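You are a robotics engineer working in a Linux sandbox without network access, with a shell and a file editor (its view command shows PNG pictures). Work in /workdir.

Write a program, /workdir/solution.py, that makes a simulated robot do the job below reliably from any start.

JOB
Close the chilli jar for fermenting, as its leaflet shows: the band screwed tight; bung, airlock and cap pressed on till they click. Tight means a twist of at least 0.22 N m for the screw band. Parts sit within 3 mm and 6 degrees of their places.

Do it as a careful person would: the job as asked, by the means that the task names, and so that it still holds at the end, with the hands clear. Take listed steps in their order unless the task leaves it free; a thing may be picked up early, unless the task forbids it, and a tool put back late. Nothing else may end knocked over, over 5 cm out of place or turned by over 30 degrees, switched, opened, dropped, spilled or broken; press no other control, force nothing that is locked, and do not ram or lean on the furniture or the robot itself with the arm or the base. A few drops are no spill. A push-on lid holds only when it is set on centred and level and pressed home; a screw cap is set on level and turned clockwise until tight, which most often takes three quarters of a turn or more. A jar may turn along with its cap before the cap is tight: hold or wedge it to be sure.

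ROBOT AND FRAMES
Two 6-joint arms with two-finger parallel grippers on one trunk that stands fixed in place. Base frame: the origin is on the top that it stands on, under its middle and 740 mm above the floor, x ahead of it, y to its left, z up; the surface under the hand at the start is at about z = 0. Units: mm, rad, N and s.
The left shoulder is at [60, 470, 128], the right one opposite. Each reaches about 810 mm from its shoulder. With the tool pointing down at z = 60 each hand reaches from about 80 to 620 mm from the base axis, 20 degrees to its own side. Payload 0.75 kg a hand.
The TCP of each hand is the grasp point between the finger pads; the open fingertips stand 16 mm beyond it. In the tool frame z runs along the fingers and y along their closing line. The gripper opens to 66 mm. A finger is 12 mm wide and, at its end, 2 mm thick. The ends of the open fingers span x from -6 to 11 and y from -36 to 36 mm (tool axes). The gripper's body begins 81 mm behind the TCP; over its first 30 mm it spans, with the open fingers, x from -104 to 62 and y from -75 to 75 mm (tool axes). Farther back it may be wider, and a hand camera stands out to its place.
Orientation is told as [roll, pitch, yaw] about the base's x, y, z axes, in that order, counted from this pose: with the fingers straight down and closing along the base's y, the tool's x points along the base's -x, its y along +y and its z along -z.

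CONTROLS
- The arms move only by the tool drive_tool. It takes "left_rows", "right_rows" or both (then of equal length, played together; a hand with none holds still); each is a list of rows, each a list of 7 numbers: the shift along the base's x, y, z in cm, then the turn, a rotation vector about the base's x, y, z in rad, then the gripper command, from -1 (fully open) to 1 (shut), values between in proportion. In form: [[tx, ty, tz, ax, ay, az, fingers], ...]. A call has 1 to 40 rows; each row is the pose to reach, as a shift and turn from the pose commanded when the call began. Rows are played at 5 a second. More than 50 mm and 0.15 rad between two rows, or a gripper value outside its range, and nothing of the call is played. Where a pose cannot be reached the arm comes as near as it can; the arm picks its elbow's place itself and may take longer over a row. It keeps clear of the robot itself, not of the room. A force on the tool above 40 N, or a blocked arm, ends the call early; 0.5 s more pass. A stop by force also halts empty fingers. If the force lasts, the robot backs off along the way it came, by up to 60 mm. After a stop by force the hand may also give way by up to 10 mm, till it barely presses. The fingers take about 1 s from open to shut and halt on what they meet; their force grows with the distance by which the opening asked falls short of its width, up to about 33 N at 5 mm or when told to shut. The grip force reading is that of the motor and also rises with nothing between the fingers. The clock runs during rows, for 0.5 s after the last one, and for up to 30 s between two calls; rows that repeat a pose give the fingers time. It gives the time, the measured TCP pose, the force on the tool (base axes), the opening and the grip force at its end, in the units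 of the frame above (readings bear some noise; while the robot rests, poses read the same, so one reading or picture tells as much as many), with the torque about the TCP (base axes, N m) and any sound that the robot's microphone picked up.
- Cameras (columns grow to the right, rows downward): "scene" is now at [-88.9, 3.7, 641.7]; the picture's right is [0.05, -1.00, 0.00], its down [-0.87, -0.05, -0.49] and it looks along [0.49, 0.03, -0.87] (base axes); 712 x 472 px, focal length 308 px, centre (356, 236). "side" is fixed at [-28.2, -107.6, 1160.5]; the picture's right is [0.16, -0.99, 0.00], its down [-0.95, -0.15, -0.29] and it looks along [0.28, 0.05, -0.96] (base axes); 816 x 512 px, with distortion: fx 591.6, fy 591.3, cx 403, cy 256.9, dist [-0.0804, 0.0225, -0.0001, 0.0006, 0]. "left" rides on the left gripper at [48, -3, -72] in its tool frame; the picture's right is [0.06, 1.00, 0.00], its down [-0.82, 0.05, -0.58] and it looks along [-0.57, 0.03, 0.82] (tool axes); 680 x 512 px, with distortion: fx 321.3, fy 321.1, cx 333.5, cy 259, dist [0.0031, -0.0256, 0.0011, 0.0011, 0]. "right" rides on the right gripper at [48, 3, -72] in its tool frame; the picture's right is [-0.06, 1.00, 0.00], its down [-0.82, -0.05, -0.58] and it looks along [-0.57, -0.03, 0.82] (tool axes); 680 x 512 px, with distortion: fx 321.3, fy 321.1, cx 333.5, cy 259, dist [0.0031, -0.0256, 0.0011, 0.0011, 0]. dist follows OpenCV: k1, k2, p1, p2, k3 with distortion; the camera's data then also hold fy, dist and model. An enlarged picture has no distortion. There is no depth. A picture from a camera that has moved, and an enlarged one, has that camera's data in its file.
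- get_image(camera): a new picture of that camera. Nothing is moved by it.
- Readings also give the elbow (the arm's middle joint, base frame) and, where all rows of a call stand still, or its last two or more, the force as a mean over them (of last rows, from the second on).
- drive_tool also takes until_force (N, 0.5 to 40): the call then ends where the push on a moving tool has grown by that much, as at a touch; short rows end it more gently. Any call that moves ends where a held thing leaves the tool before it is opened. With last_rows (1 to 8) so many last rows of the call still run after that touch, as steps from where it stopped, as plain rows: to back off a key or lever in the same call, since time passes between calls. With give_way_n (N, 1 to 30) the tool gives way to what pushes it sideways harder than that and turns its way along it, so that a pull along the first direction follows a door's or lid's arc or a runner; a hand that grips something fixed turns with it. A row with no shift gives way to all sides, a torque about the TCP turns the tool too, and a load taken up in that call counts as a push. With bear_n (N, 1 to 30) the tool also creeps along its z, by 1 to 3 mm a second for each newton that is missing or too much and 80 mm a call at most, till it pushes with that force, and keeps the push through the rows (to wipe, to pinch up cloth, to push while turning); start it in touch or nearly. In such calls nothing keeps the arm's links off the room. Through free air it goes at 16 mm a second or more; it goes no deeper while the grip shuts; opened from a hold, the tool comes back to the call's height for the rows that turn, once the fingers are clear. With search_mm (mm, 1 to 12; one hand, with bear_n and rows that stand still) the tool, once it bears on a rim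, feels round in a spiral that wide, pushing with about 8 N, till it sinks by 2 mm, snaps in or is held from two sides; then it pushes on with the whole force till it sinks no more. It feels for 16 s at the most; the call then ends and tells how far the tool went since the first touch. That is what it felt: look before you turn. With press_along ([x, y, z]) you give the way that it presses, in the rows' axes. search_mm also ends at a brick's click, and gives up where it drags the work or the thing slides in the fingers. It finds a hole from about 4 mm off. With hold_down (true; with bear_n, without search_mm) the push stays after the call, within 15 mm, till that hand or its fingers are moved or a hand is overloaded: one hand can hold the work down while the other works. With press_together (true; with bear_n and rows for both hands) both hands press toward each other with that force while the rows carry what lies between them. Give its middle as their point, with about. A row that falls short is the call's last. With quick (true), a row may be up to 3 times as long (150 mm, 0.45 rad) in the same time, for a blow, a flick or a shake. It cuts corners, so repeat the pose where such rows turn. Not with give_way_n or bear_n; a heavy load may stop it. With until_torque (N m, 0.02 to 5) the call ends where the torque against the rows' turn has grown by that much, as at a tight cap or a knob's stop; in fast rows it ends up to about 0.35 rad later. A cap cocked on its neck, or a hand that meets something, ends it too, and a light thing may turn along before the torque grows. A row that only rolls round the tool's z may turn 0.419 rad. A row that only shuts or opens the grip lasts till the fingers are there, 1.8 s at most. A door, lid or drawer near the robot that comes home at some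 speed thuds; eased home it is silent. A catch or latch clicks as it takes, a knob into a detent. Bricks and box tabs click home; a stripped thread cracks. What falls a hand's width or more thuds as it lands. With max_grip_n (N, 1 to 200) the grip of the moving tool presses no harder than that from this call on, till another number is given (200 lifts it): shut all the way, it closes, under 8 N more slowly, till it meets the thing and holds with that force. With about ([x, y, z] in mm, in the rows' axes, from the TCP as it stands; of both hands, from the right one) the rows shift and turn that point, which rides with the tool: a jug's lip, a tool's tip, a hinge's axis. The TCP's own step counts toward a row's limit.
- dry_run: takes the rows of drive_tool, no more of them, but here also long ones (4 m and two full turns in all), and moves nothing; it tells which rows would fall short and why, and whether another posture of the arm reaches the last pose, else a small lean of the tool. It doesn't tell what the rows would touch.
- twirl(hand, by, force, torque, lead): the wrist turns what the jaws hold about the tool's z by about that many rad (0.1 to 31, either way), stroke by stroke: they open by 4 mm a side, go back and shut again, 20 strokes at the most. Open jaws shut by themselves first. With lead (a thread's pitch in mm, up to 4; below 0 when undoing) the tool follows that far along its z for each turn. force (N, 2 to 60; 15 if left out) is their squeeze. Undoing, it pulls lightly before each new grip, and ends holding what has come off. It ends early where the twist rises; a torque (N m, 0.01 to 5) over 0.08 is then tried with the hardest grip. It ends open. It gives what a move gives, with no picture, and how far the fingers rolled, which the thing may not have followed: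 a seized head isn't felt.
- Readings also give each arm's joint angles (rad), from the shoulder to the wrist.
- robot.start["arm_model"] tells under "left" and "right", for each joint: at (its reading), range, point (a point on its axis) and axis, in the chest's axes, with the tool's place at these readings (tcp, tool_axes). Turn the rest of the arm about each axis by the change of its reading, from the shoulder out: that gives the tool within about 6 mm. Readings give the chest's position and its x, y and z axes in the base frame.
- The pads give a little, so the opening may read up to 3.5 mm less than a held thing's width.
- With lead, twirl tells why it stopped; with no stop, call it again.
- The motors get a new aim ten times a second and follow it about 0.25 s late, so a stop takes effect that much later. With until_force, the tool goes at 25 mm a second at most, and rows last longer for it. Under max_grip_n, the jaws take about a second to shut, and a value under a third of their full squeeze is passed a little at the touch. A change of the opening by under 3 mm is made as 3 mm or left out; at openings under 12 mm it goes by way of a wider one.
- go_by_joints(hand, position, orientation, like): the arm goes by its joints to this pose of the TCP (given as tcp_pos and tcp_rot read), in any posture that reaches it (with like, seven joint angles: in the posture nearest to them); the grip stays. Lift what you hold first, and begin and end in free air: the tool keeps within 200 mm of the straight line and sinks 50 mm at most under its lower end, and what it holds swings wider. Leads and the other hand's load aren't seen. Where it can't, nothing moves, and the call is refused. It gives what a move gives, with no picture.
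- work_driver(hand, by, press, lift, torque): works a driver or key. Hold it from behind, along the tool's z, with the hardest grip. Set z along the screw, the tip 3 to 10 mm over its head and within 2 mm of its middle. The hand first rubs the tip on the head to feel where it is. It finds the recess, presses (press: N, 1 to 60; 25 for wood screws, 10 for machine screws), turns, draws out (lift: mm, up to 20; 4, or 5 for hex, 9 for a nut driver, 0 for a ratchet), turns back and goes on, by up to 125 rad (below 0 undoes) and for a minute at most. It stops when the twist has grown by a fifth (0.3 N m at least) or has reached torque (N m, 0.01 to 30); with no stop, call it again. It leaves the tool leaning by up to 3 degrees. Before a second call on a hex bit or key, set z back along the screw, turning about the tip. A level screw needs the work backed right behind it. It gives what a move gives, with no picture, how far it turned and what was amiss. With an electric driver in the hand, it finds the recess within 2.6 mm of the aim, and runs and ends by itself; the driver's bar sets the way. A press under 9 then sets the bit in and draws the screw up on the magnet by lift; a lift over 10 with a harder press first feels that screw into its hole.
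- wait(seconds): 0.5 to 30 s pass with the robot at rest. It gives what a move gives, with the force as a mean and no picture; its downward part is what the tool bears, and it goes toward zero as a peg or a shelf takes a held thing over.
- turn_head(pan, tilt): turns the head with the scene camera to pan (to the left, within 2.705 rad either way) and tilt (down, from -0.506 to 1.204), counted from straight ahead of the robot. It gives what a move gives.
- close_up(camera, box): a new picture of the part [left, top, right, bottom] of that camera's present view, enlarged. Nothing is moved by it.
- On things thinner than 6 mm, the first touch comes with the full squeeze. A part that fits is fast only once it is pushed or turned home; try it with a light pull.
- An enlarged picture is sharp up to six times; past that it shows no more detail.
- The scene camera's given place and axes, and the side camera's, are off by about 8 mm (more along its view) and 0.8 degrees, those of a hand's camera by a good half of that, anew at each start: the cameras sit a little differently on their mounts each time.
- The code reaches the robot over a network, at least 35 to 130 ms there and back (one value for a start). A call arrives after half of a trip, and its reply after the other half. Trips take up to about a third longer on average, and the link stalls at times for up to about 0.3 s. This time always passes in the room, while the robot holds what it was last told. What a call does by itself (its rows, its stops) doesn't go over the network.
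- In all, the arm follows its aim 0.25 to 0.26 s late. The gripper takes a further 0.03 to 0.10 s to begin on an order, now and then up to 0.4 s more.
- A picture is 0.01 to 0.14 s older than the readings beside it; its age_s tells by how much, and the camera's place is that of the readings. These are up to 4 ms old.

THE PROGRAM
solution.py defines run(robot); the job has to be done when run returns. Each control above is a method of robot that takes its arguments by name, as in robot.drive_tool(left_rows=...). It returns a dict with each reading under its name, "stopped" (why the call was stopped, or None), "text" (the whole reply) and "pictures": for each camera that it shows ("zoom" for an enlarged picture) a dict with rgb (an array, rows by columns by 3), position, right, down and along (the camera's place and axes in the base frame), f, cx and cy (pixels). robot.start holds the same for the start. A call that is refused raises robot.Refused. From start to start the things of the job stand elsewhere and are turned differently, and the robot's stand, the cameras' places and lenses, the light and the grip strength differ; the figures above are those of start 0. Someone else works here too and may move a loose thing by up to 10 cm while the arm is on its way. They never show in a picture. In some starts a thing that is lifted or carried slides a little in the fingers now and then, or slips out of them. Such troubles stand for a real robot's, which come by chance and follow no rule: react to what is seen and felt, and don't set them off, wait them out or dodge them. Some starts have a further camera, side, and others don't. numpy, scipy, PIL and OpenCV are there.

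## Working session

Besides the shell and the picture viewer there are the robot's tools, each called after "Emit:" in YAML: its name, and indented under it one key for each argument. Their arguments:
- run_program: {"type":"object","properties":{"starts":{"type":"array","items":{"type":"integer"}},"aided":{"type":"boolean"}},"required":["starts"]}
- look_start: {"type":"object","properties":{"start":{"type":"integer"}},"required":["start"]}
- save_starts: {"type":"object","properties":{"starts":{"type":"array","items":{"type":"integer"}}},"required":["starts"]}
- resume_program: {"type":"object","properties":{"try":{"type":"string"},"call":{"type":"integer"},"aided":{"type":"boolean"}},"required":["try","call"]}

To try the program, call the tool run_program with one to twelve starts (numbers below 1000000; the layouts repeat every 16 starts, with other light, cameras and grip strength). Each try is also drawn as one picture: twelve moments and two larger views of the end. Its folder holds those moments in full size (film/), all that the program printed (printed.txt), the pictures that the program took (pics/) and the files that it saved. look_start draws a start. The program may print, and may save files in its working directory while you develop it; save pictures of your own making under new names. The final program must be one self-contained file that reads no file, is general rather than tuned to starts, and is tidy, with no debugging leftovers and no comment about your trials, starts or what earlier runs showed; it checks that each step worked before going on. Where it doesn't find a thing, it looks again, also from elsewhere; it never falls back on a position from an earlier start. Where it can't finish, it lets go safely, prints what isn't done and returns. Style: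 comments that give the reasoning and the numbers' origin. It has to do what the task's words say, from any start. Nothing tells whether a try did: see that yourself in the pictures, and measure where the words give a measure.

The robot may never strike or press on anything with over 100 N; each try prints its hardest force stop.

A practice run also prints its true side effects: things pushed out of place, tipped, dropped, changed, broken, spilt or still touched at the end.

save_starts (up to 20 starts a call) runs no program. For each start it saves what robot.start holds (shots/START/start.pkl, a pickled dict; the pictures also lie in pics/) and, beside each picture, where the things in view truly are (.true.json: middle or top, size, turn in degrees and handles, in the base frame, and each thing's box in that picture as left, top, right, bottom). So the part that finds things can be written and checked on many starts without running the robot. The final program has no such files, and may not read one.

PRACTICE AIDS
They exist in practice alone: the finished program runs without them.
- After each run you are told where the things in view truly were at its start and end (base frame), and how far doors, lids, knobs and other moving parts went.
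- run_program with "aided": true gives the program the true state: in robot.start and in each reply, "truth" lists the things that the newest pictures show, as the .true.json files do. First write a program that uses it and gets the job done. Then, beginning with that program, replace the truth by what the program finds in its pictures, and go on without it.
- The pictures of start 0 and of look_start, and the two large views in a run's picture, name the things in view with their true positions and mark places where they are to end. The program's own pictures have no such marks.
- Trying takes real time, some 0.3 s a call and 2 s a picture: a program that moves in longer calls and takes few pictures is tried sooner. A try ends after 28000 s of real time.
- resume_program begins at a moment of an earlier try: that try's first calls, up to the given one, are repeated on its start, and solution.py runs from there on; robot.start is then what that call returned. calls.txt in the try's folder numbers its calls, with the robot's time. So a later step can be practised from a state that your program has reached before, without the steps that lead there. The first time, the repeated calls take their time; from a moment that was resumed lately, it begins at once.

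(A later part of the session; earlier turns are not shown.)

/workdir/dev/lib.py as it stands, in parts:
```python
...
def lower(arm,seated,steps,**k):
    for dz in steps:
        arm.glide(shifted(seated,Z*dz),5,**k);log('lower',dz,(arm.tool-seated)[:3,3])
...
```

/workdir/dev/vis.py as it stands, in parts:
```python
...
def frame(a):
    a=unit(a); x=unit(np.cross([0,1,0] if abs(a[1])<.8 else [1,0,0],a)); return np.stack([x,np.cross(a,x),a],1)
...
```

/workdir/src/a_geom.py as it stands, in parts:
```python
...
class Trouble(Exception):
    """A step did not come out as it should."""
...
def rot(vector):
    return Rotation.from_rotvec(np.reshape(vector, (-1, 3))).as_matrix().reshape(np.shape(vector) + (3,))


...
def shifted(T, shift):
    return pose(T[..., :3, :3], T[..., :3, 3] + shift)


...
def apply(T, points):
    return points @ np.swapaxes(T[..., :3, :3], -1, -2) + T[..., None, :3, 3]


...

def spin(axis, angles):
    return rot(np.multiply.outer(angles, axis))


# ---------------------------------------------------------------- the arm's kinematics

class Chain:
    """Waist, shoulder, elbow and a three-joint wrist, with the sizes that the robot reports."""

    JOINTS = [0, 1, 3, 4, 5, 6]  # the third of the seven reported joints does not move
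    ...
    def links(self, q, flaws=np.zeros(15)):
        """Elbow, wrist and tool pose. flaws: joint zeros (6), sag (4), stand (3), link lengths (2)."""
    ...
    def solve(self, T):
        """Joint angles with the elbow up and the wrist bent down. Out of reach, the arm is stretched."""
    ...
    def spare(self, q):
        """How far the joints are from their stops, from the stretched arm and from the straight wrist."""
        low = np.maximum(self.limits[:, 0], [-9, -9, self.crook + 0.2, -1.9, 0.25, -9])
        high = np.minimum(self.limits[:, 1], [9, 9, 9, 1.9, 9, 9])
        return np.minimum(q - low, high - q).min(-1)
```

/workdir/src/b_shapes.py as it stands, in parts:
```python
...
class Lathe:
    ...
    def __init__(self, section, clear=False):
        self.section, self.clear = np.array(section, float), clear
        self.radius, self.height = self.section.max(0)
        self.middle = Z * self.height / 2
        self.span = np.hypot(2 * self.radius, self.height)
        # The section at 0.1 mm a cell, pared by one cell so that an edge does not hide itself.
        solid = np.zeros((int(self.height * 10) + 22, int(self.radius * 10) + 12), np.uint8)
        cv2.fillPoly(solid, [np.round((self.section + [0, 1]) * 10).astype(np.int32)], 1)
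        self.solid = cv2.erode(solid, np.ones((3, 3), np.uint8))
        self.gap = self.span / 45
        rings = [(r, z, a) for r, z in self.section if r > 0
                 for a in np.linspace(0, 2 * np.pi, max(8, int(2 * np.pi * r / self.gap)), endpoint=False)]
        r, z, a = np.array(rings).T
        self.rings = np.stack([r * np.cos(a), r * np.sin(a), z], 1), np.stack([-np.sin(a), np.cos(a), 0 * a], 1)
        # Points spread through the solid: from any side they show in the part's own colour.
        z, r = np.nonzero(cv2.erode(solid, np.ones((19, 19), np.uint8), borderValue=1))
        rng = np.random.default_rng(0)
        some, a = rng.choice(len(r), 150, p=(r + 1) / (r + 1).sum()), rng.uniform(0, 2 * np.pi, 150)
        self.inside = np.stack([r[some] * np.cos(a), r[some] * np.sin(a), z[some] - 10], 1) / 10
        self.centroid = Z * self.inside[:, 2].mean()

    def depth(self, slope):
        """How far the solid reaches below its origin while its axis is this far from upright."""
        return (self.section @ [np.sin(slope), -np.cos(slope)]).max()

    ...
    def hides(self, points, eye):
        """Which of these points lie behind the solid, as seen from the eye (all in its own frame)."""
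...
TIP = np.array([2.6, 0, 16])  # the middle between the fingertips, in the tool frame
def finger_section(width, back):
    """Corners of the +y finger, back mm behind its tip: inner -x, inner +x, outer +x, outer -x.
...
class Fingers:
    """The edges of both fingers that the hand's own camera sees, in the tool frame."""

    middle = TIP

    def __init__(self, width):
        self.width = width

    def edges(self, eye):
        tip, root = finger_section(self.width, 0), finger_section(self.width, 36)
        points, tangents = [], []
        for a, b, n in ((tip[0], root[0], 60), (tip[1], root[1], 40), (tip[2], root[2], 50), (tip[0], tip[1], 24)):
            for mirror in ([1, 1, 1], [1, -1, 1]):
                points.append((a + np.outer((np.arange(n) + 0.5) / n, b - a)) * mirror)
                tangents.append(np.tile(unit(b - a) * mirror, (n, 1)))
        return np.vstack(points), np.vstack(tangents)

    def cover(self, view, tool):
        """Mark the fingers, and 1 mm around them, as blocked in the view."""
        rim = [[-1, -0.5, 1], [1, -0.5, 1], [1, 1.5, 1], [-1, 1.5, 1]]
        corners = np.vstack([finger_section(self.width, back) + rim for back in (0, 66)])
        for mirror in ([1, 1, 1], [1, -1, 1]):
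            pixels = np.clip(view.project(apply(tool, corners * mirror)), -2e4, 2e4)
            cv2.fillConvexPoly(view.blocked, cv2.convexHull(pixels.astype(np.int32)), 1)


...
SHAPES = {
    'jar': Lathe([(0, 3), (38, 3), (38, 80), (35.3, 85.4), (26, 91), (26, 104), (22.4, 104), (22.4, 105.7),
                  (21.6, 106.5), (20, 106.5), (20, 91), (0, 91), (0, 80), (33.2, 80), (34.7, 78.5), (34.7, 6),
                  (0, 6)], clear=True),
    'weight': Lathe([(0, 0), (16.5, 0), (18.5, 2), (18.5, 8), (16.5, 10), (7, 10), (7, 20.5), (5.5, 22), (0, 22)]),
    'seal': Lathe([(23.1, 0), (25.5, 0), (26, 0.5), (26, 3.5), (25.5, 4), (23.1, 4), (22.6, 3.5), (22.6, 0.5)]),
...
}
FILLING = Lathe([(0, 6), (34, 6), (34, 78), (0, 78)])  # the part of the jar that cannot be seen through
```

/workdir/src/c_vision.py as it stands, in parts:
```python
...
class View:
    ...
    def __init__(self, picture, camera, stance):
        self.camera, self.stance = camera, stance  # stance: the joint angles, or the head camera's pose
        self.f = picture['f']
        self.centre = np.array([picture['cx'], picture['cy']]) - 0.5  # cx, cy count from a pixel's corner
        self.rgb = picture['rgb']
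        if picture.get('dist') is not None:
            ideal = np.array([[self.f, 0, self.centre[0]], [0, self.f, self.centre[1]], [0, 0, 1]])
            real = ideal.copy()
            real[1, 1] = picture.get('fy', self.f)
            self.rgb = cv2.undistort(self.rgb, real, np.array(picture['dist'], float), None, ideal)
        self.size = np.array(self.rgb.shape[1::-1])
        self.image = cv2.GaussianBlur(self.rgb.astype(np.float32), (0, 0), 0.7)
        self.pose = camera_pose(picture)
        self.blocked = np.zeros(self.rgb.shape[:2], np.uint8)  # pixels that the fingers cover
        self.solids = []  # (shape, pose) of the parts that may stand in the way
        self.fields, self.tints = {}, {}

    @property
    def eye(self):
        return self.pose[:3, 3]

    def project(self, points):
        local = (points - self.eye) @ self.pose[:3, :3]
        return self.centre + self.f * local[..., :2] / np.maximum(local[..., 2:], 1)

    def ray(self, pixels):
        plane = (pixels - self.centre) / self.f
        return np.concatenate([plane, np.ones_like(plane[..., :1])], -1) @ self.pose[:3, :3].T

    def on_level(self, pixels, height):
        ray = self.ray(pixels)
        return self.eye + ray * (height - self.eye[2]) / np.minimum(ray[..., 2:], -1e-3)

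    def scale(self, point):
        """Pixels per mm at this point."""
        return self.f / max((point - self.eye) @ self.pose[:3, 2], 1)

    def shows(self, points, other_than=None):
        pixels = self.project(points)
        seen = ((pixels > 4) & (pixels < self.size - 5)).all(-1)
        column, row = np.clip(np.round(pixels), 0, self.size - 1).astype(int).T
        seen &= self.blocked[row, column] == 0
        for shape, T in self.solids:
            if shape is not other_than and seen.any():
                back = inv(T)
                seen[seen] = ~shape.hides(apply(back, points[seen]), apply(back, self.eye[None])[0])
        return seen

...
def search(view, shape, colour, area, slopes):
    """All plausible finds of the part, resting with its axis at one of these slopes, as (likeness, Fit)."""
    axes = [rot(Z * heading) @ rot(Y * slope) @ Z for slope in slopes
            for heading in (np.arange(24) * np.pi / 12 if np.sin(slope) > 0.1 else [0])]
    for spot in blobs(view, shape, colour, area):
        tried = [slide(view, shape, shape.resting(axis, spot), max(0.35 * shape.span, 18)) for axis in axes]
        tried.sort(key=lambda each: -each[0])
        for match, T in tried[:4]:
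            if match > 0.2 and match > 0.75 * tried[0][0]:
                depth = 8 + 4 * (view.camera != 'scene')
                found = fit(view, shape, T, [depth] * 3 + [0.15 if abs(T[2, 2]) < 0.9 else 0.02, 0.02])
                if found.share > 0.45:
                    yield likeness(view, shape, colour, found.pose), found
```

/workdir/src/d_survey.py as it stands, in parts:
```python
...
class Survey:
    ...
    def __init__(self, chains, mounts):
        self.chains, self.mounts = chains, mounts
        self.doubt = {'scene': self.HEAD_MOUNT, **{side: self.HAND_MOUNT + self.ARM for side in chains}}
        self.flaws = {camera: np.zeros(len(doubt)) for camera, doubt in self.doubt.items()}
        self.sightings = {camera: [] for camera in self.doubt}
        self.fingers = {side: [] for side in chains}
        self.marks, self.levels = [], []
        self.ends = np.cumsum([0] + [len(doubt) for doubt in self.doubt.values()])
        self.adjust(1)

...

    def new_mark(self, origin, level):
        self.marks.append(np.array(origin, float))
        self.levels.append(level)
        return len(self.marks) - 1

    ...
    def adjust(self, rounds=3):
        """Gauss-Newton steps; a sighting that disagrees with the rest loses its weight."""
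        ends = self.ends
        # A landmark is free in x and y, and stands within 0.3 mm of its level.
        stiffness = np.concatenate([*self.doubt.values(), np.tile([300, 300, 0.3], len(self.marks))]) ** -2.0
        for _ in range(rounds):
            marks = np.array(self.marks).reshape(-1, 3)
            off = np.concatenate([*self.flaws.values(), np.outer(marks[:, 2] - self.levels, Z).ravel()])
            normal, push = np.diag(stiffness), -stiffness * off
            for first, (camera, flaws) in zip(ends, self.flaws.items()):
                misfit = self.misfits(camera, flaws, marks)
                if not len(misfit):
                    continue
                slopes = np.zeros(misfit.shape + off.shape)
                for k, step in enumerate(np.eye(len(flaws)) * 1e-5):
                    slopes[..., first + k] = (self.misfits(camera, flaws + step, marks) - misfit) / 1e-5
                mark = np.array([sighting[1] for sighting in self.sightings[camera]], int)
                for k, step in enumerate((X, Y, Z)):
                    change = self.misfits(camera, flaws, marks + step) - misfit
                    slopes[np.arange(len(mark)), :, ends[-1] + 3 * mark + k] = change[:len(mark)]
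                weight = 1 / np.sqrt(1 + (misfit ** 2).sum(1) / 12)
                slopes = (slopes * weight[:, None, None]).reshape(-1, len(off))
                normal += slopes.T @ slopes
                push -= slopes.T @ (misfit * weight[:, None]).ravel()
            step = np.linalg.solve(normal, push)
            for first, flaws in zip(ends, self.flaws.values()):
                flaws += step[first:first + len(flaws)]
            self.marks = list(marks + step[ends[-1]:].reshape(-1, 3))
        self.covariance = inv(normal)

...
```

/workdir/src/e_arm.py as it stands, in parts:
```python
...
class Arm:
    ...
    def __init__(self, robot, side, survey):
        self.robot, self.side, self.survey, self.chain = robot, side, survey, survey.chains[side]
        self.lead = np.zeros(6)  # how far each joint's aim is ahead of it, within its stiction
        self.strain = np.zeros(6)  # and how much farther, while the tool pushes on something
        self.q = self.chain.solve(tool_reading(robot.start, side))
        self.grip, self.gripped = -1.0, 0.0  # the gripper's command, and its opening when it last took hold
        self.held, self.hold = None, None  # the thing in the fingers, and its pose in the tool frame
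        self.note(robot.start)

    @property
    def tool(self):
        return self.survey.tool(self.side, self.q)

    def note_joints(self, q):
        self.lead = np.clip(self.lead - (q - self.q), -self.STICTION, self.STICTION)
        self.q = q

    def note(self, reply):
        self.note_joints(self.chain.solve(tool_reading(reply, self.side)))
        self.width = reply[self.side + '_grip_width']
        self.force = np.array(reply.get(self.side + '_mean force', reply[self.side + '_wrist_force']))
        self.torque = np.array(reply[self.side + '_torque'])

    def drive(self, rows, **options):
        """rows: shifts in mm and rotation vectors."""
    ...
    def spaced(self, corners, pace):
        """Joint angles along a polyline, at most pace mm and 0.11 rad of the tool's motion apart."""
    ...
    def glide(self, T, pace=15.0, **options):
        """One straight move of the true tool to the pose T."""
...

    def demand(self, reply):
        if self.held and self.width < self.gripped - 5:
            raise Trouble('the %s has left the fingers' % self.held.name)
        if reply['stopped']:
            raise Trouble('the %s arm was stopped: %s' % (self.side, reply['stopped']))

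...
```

```bash
cd /workdir; for r in 017 020 022; do echo == $r; awk '/^def sink/{f=1} f' runs/${r}_start0/solution.py | tail -n +7 | cut -c1-200 | tail -32; done; tail -32 runs/022_start0/log.txt | cut -c1-200
```

```text
== 017

def run(robot):
    job,more=restore(robot,'016_start0/ck_band_held.pkl');b=job.bench
    try:
        arm,th,seated=get(job,'band');lower(arm,seated,(14,11,9,7));arm.look(th.corners(arm.tool@arm.hold,12))
        for dz in (5.5,4,2.5,1,0):
            lower(arm,seated,(dz,))
            if arm.force[2]>7:break
        arm.look(th.corners(arm.tool@arm.hold,12));save('band_on',job,seated=seated)
        for k in range(8):
            arm.drive(np.outer([.5,1,1],[0,0,-.15,0,0,-.3]));log('turn',k,(arm.tool-seated)[:3,3],arm.q[5])
        arm.look(th.corners(arm.tool@arm.hold,12))
    except Exception:traceback.print_exc();log(traceback.format_exc())
    flush()
== 020

def roll(arm,q0,to,push,pace=0.135,dz=0.0,**o):
    a=arm.q[5];n=int(abs(to-a)/pace)+1
    q1=arm.survey.joints(arm.side,shifted(arm.survey.tool(arm.side,q0),Z*dz));q1[5]=to
    st=q0.copy();st[5]=a;st[:5]=arm.q[:5]
    return arm.play(np.linspace(st,q1,n+1)[1:],push=None if push is None else -Z*push,**o)
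def run(robot):
    job,more=restore(robot,'017_start0/ck_band_on.pkl');b=job.bench;seated=more['seated'];arm=job.arms[0];th=arm.held
    try:
        top=(arm.tool@arm.hold)[:3,3];z0=arm.tool[2,3]
        arm.drive([[0,0,3,0,0,0]]*2);arm.open_to(66)
        T=arm.tool;T=turned(T,swing(T[:3,2],-Z),T[:3,3]);T[:3,3]=[*b.jar.pose[:2,3],z0]
        arm.go(T,.8);q0=arm.survey.joints('left',T);tot=0
        for s in range(2):
            roll(arm,q0,(2.7+arm.q[5])/2,None,dz=-tot*4/6.28);roll(arm,q0,2.7,None,dz=-tot*4/6.28);log('off',(arm.tool-T)[:3,3]);arm.squeeze(33);log('off',(arm.tool-T)[:3,3])
            for k in range(4 if s==0 else 3):
                a=arm.q[5];roll(arm,q0,a-1.3 if s==0 else a-1.1,6,dz=-(tot+1.3)*4/6.28);tot+=a-arm.q[5]
                log('turn',round(tot,2),(arm.tool-T)[:3,3],arm.torque[2],arm.force)
            if s==0:
                arm.glide(arm.tool);arm.open_to(66)
        save('near',job,T=T,q0=q0,tot=tot)
        for k in range(14):
            a=arm.q[5];roll(arm,q0,a-.15,22,pace=.06,dz=-(min(tot+.15,9.5))*4/6.28);tot+=a-arm.q[5]
            log('turn',round(tot,2),(arm.tool-T)[:3,3],arm.torque[2],arm.force)
            if arm.torque[2]>.45:break
        save('tight',job,T=T,q0=q0,tot=tot)
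    except Exception:traceback.print_exc();log(traceback.format_exc())
    flush()
== 022

def roll(arm,T,to,push,pace=0.135,dz=0.0,**o):
    a=arm.q[5];n=int(abs(to-a)/pace)+1
    T=T.copy();T[2,3]=arm.tool[2,3]+dz
    q1=arm.survey.joints(arm.side,T);q1[5]=to
    return arm.play(np.linspace(arm.q,q1,n+1)[1:],push=None if push is None else -Z*push,**o)
def run(robot):
    job,more=restore(robot,'020_start0/ck_near.pkl');b=job.bench;arm=job.arms[0];th=arm.held;T,tot=more['T'],more['tot']
    try:
        a=arm.q[5];roll(arm,T,a-.9,8,dz=-.9);tot+=a-arm.q[5];log('turn',round(tot,2),(arm.tool-T)[:3,3],arm.torque[2],arm.force)
        arm.glide(arm.tool);job.let_go(arm,8);th.fitted=True;b.restack()
        U=arm.tool;U=turned(U,swing(U[:3,2],-Z),U[:3,3]);U[:3,3]=[*b.jar.pose[:2,3],115+16]
        arm.go(shifted(U,Z*6),1);arm.open_to(50);arm.look(th.corners(margin=10))
        arm.glide(shifted(U,-Z),4,push=-Z*3);log((arm.tool-U)[:3,3]);save('ontop',job,U=U,tot=tot)
        roll(arm,U,arm.q[5]-.01,15,dz=-.3);log((arm.tool-U)[:3,3])
        roll(arm,U,arm.q[5]-.01,28,dz=-.3);log((arm.tool-U)[:3,3]);arm.look(th.corners(margin=10))
        for k in range(10):
            a=arm.q[5];roll(arm,U,a-.1,28,pace=.03,dz=-.3);tot+=a-arm.q[5]
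            log('turn',round(tot,2),round(a-arm.q[5],3),(arm.tool-U)[:3,3],arm.torque[2],arm.force)
            if arm.torque[2]>.7:break
        arm.look(th.corners(margin=10))
        arm.glide(arm.tool);log(arm.tool[2,3]-U[2,3]);check(job,arm,th)
    except Exception:traceback.print_exc();log(traceback.format_exc())
    flush()
[-0.31 -0.37 -0.14]
  #218 t285 l n2 [ -3.46   4.57 -11.5 ]  p [242.1, 139.9, 131.3] F [0.1, -2.6, 32.5] T [-0.14, -0.12, 0.04] w 50.2 0.2
[-0.33 -0.31 -0.21]
  #220 t287 l n5 [ 0.91 -5.45  3.15]  p [242.2, 139.8, 131.3] F [-1.6, 4.6, 26.5] T [-0.07, -0.03, 0.18] w 49.9 0.4
turn 9.44 0.098 [-0.22 -0.39 -0.22] 0.18 [-1.6  4.6 26.5]
  #221 t288 l n5 [-1.1  -0.8   0.07]  p [242.3, 139.8, 131.2] F [-1.9, 5.2, 26.1] T [-0.2, -0.2, 0.13] w 49.9 0.3
turn 9.54 0.101 [-0.12 -0.38 -0.33] 0.13 [-1.9  5.2 26.1]
  #222 t290 l n5 [-0.72  2.79 -2.33]  p [242.4, 139.8, 131.2] F [0.6, -0.6, 29.3] T [-0.15, -0.04, 0.15] w 49.9 0.4
turn 9.64 0.102 [-0.02 -0.38 -0.33] 0.15 [ 0.6 -0.6 29.3]
  #223 t291 l n5 [-0.8   1.1  -0.16]  p [242.5, 139.9, 131.1] F [1.8, -2.5, 30.6] T [-0.09, -0.03, 0.2] w 49.9 0.3
turn 9.74 0.101 [ 0.08 -0.28 -0.43] 0.2 [ 1.8 -2.5 30.6]
  #224 t293 l n5 [0.07 0.24 0.14]  p [242.5, 139.9, 131.0] F [2.8, -3.5, 31.6] T [-0.08, 0.0, 0.17] w 49.9 0.0
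turn 9.84 0.099 [ 0.08 -0.28 -0.53] 0.17 [ 2.8 -3.5 31.6]
  #225 t294 l n5 [-0.1   0.14 -0.14]  p [242.8, 139.9, 130.8] F [1.5, -3.9, 33.4] T [0.05, -0.04, 0.4] w 49.9 0.1
turn 9.93 0.092 [ 0.38 -0.28 -0.73] 0.4 [ 1.5 -3.9 33.4]
  #226 t296 l n5 [-0.12  0.35 -0.11]  p [242.9, 139.7, 130.8] F [2.6, -5.2, 34.2] T [0.18, -0.05, 0.56] w 49.9 0.0
turn 10.02 0.087 [ 0.49 -0.48 -0.74] 0.56 [ 2.6 -5.2 34.2]
  #227 t298 l n5 [-0.28  0.54 -0.34]  p [242.7, 140.1, 130.8] F [1.6, -2.7, 31.0] T [-0.14, -0.01, 0.54] w 49.9 0.3
turn 10.11 0.085 [ 0.28 -0.08 -0.74] 0.54 [ 1.6 -2.7 31. ]
  #228 t299 l n5 [ 0.29 -0.92 -0.25]  p [242.7, 140.1, 130.8] F [0.0, -0.6, 29.3] T [-0.26, -0.03, 0.51] w 49.9 0.1
turn 10.19 0.081 [ 0.28 -0.08 -0.73] 0.51 [ 0.  -0.6 29.3]
  #229 t301 l n5 [ 0.07  0.2  -0.37]  p [242.7, 140.1, 130.8] F [-2.3, 4.3, 27.4] T [-0.39, -0.03, 0.44] w 49.9 0.6
turn 10.27 0.088 [ 0.28 -0.08 -0.73] 0.44 [-2.3  4.3 27.4]
  #231 t302 l n6 [ 11.6  -10.76  34.31]  p [243.6, 139.6, 131.5] F [1.3, -3.9, -2.0] T [0.04, 0.08, 0.02] w 49.9 0.0
-0.07539070900620004
  #232 t304 l n4 [-0.81  1.71 41.31]  p [244.0, 141.6, 169.6] F [0.4, -0.4, -4.1] T [-0.14, 0.01, -0.09] w 49.9 0.0
  #233 t305 l n2 [0. 0. 0.]  p [243.0, 141.2, 171.1] F [0.1, -2.6, -3.8] T [0.12, 0.0, 0.12] w 65.9 0.1
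  v234 jar sup 0.54 sh 0.33 at [240.2 146.    0.5] ax [ 0.2 -0.  57.3] d [-0.5 -0.4  0.5]
  v234 cap sup 0.71 sh 0.69 at [201.1  41.6   0.4] ax [ 0.2  1.  57.3] d [ 0.2 -0.2  0.1]
  v234 band sup 0.62 sh 0.85 at [240.  146.5  92.8] ax [ 0.1 -0.3 57.3] d [-0.7  0.3 -2.3]
CHECK band [-0.67  0.26 92.73] [ 0.06 -0.35 57.29]
CHECKPOINT band call 234
```

```bash
cd /workdir; mkdir -p old; cp -r src old/src_ctx4; python3 - <<'EOF'
import re
def sub(f,a,b,n=1):
    s=open('src/'+f).read()
    assert s.count(a)>=1,(f,a)
    open('src/'+f,'w').write(s.replace(a,b) if n==0 else s.replace(a,b,n))
# geometry
sub('a_geom.py','''        """How far the joints are from their stops, from the stretched arm and from the straight wrist."""
        low = np.maximum(self.limits[:, 0], [-9, -9, self.crook + 0.2, -1.9, 0.25, -9])''',
'''        """How far the joints are from their stops, and from a straight elbow or wrist, where the tool wanders."""
        low = np.maximum(self.limits[:, 0], [-9, -9, self.crook + 0.5, -1.9, 0.25, -9])''')
sub('a_geom.py','''def spin(axis, angles):
    return rot(np.multiply.outer(angles, axis))
''','''def spin(axis, angles):
    return rot(np.multiply.outer(angles, axis))


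def directions(slopes, headings):
    """Directions at these slopes from upright, with so many headings for each that has any."""
    return [rot(Z * 2 * np.pi * k / headings) @ rot(Y * slope) @ Z for slope in slopes
            for k in range(headings if np.sin(slope) > 0.1 else 1)]
''')
# shapes
sub('b_shapes.py',"self.section, self.clear = np.array(section, float), clear","self.section, self.clear, self.members = np.array(section, float), clear, [self]")
sub('b_shapes.py',"        self.centroid = Z * self.inside[:, 2].mean()\n","")
sub('b_shapes.py',"return (self.section @ [np.sin(slope), -np.cos(slope)]).max()","return max(0, *self.section @ [np.sin(slope), -np.cos(slope)])")
sub('b_shapes.py',"    middle = TIP\n","    middle, members = TIP, []\n")
sub('b_shapes.py','''cannot be seen through
''','''cannot be seen through


class Stack(Lathe):
    """The jar with the parts that are on it, as (shape, height) layers. They hide it, so all are fitted as one."""

    def __init__(self, layers):
        super().__init__(SHAPES['jar'].section, clear=True)
        self.layers = [(SHAPES['jar'], 0), *layers]
        self.members = [FILLING, *(shape for shape, _ in self.layers)]
        self.top = max(height + shape.height for shape, height in self.layers)

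    def edges(self, eye):
        seen = []
        for shape, height in self.layers:
            points, tangents = shape.edges(eye - Z * height)
            for other, level in [(FILLING, 0), *self.layers]:
                if other is not shape and len(points):
                    shown = ~other.hides(points + Z * (height - level), eye - Z * level)
                    points, tangents = points[shown], tangents[shown]
            seen.append((points + Z * height, tangents))
        return tuple(map(np.vstack, zip(*seen)))
''')
# vision
sub('c_vision.py',"def shows(self, points, other_than=None):\n","def shows(self, points, owner):\n        \"\"\"Which of these points of a shape are in the picture, and behind nothing but that shape.\"\"\"\n")
sub('c_vision.py',"if shape is not other_than and seen.any():","if shape not in owner.members and seen.any():")
sub('c_vision.py','''    axes = [rot(Z * heading) @ rot(Y * slope) @ Z for slope in slopes
            for heading in (np.arange(24) * np.pi / 12 if np.sin(slope) > 0.1 else [0])]
''','''    axes = directions(slopes, 24)
''')
sub('c_vision.py',"# pixels that the fingers cover","# pixels that the robot covers")
# survey
sub('d_survey.py',"self.marks, self.levels = [], []","self.marks, self.priors = [], []")
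sub('d_survey.py','''    def new_mark(self, origin, level):
        self.marks.append(np.array(origin, float))
        self.levels.append(level)
        return len(self.marks) - 1''','''    def new_mark(self, origin, doubt):
        """A landmark within this doubt of the origin in x and y, and within 0.3 mm of its level."""
        self.marks.append(np.array(origin, float))
        self.priors.append([origin, [doubt, doubt, 0.3]])
        self.adjust(1)
        return len(self.marks) - 1''')
sub('d_survey.py','''        ends = self.ends
        # A landmark is free in x and y, and stands within 0.3 mm of its level.
        stiffness = np.concatenate([*self.doubt.values(), np.tile([300, 300, 0.3], len(self.marks))]) ** -2.0
''','''        ends, priors = self.ends, np.reshape(self.priors, (-1, 2, 3))
        stiffness = np.concatenate([*self.doubt.values(), priors[:, 1].ravel()]) ** -2.0
''')
sub('d_survey.py',"np.outer(marks[:, 2] - self.levels, Z).ravel()","(marks - priors[:, 0]).ravel()")
# arm
sub('e_arm.py','''        self.held, self.hold = None, None  # the thing in the fingers, and its pose in the tool frame
''','''        self.held, self.hold = None, None  # the thing in the fingers, and its pose in the tool frame
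        self.span = 0.0  # its width there, unsqueezed
''')
sub('e_arm.py','''    def note_joints(self, q):''','''    @property
    def load(self):
        """The held thing as balls in the tool frame."""
        return np.c_[self.held.corners(self.hold), np.full(16, 2.0)] if self.held else np.zeros((0, 4))

    @property
    def empty(self):
        """Fingers that have lost their thing close; on a soft one they only creep by a little."""
        return self.width < 0.5 * self.gripped

    def note_joints(self, q):''')
sub('e_arm.py','''        self.torque = np.array(reply[self.side + '_torque'])
''','''        self.torque = np.array(reply[self.side + '_torque'])
        self.clicks += 'click' in reply['text']
''')
sub('e_arm.py',"        self.note(robot.start)\n","        self.clicks = 0\n        self.note(robot.start)\n")
sub('e_arm.py','''    def demand(self, reply):
        if self.held and self.width < self.gripped - 5:''','''    def lower(self, T, push=0.0):
        """Sink to T from above, 4 mm at a time, so that a touch stays gentle; return the height that is left."""
        heights = [self.tool[2, 3] - T[2, 3]]
        while heights[-1] > 0.6 and (len(heights) < 3 or heights[-3] - heights[-1] > 1):
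            self.demand(self.glide(shifted(T, Z * max(heights[-1] - 4, 0)), 5, push=-Z * push))
            heights.append(self.tool[2, 3] - T[2, 3])
        return heights[-1]

    def bear(self, T, push, drop=0.4):
        """Push down with this force; the tool keeps to T but for its height, which is the work's."""
        return self.glide(shifted(T, Z * (self.tool[2, 3] - T[2, 3] - drop)), 4, push=-Z * push)

    def relax(self):
        """Stop pushing; a strained arm would spring aside when the fingers open."""
        if self.strain.any():
            self.glide(self.tool)

    def demand(self, reply):
        if self.held and self.empty:''')
EOF
cat > src/f_room.py <<'EOF'
# ---------------------------------------------------------------- keeping clear of things

def hand_balls(width):
    """The hand as balls (x, y, z, radius) in the tool frame; the body's size is the robot's own figure."""
    balls = []
    for back in (0, 6, 12, 20, 30, 42, 54, 66, 80):
        corners = finger_section(width, back)
        corners = np.vstack([corners, (corners + np.roll(corners, 1, 0)) / 2])
        balls += [[*corner * [1, side, 1], back / 20] for corner in corners for side in (-1, 1)]
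    for x, y in itertools.product(np.linspace(-92, 50, 8), np.linspace(-63, 63, 7)):
        balls.append([x, y, -93, 18])
    balls += [[48, 0, -80, 22], [-85, 0, -125, 35], [40, 0, -125, 35], [-35, 0, -125, 45], [0, 0, -160, 45]]
    return np.array(balls)


def arm_balls(arm, q, width, load):
    """Centres and radii of the balls of the hand, its load and the forearm at these joint angles."""
    elbow, wrist, T = arm.chain.links(q, arm.survey.flaws[arm.side][6:])
    balls = np.vstack([hand_balls(width), load])
    forearm = wrist[..., None, :] + np.linspace(0, 1, 7)[:, None] * (elbow - wrist)[..., None, :]
    return np.concatenate([apply(T, balls[:, :3]), forearm], -2), np.r_[balls[:, 3], np.full(7, 40.0)]


class Room:
    """Upright posts (x, y, radius, top) that stand for everything on the table."""

    # The robot's own mast, leaning back from its foot.
    MAST = [(10, 0, 58, 20), (5, 0, 28, 80), (-15, 0, 28, 180), (-40, 0, 28, 300), (-70, 0, 30, 700)]

    def __init__(self, posts, far, sides, overhead):
        self.posts, self.far, self.sides = self.MAST + posts, far, sides
        self.overhead = overhead  # a hand above this height passes over the jar, wherever that stands

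    def gap(self, centres, radii):
        """The least gap between any of these balls and the room, over the last axis."""
        x, y, z = np.moveaxis(centres, -1, 0)
        # Beyond the parts stand things that were not surveyed: leaflets ahead, other work at the sides.
        gaps = [np.maximum(self.far - x, z - 290), np.maximum(np.minimum(y - self.sides[0], self.sides[1] - y), z - 100)]
        gaps.append(np.where(radii > 2, z - 4, 6 * z + 3))  # only a fingertip may come right down to the table
        least = np.min(gaps, 0)
        for px, py, radius, top in self.posts:
            out, up = np.hypot(x - px, y - py) - radius, z - top
            least = np.minimum(least, np.where((out > 0) & (up > 0), np.hypot(out, up), np.maximum(out, up)))
        return (least - radii).min(-1)

    def clearance(self, arm, q, width, load=np.zeros((0, 4))):
        """The least gap of the arm at these joint angles, to the room and to its own stand."""
        centres, radii = arm_balls(arm, q, width, load)
        own_stand = norm(centres[..., :-7, :2] - arm.chain.shoulder[:2], axis=-1) - radii[:-7] - 60
        return np.minimum(self.gap(centres, radii), own_stand.min(-1))

    def raised(self, arm, q, higher=0, ahead=0):
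        """Joint angles with the same tool axes, but the whole hand overhead, and drawn in where the arm is too short."""
        _, wrist, T = arm.chain.links(q)
        centres, radii = arm_balls(arm, q, arm.width, arm.load)
        to = wrist - arm.chain.shoulder + [ahead, 0, max(self.overhead + higher - (centres[:, 2] - radii).min(), 0)]
        to[:2] *= min(1, np.sqrt(max(585 ** 2 - to[2] ** 2, 1)) / norm(to[:2]))
        return arm.chain.solve(shifted(T, arm.chain.shoulder + to - wrist))

    def route(self, arm, goal):
        """The corners of a way to these joint angles: up, over and down."""
        ends = self.clearance(arm, np.array([arm.q, goal]), arm.width, arm.load)
        best = (-np.inf, None)
        for ahead, higher in itertools.product((0, 50, -50, 110), range(0, 200, 30)):
            corners = [self.raised(arm, arm.q, higher, ahead), self.raised(arm, goal, higher, ahead), goal]
            path = arm.spaced([arm.q, *corners], 12)
            # The margin is 20 mm, but for the first and last steps, which start from the ends' own gaps.
            steps = np.arange(len(path))
            need = np.minimum(20, np.minimum(ends[0] - 2 + steps, ends[1] - 2 + steps[::-1]))
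            slack = (self.clearance(arm, path, arm.width, arm.load) - need).min()
            if arm.chain.spare(path).min() > -0.3 and slack > best[0]:
                best = (slack, corners)
            if best[0] >= 0:
                break
        if best[0] < -12:
            raise Trouble('there is no clear way for the %s arm' % arm.side)
        return best[1]


EOF
grep -n "centroid" src/*.py; grep -rhn "click\|sound\|heard" runs/0*/log.txt | head -5
```

```text
(no output)
```

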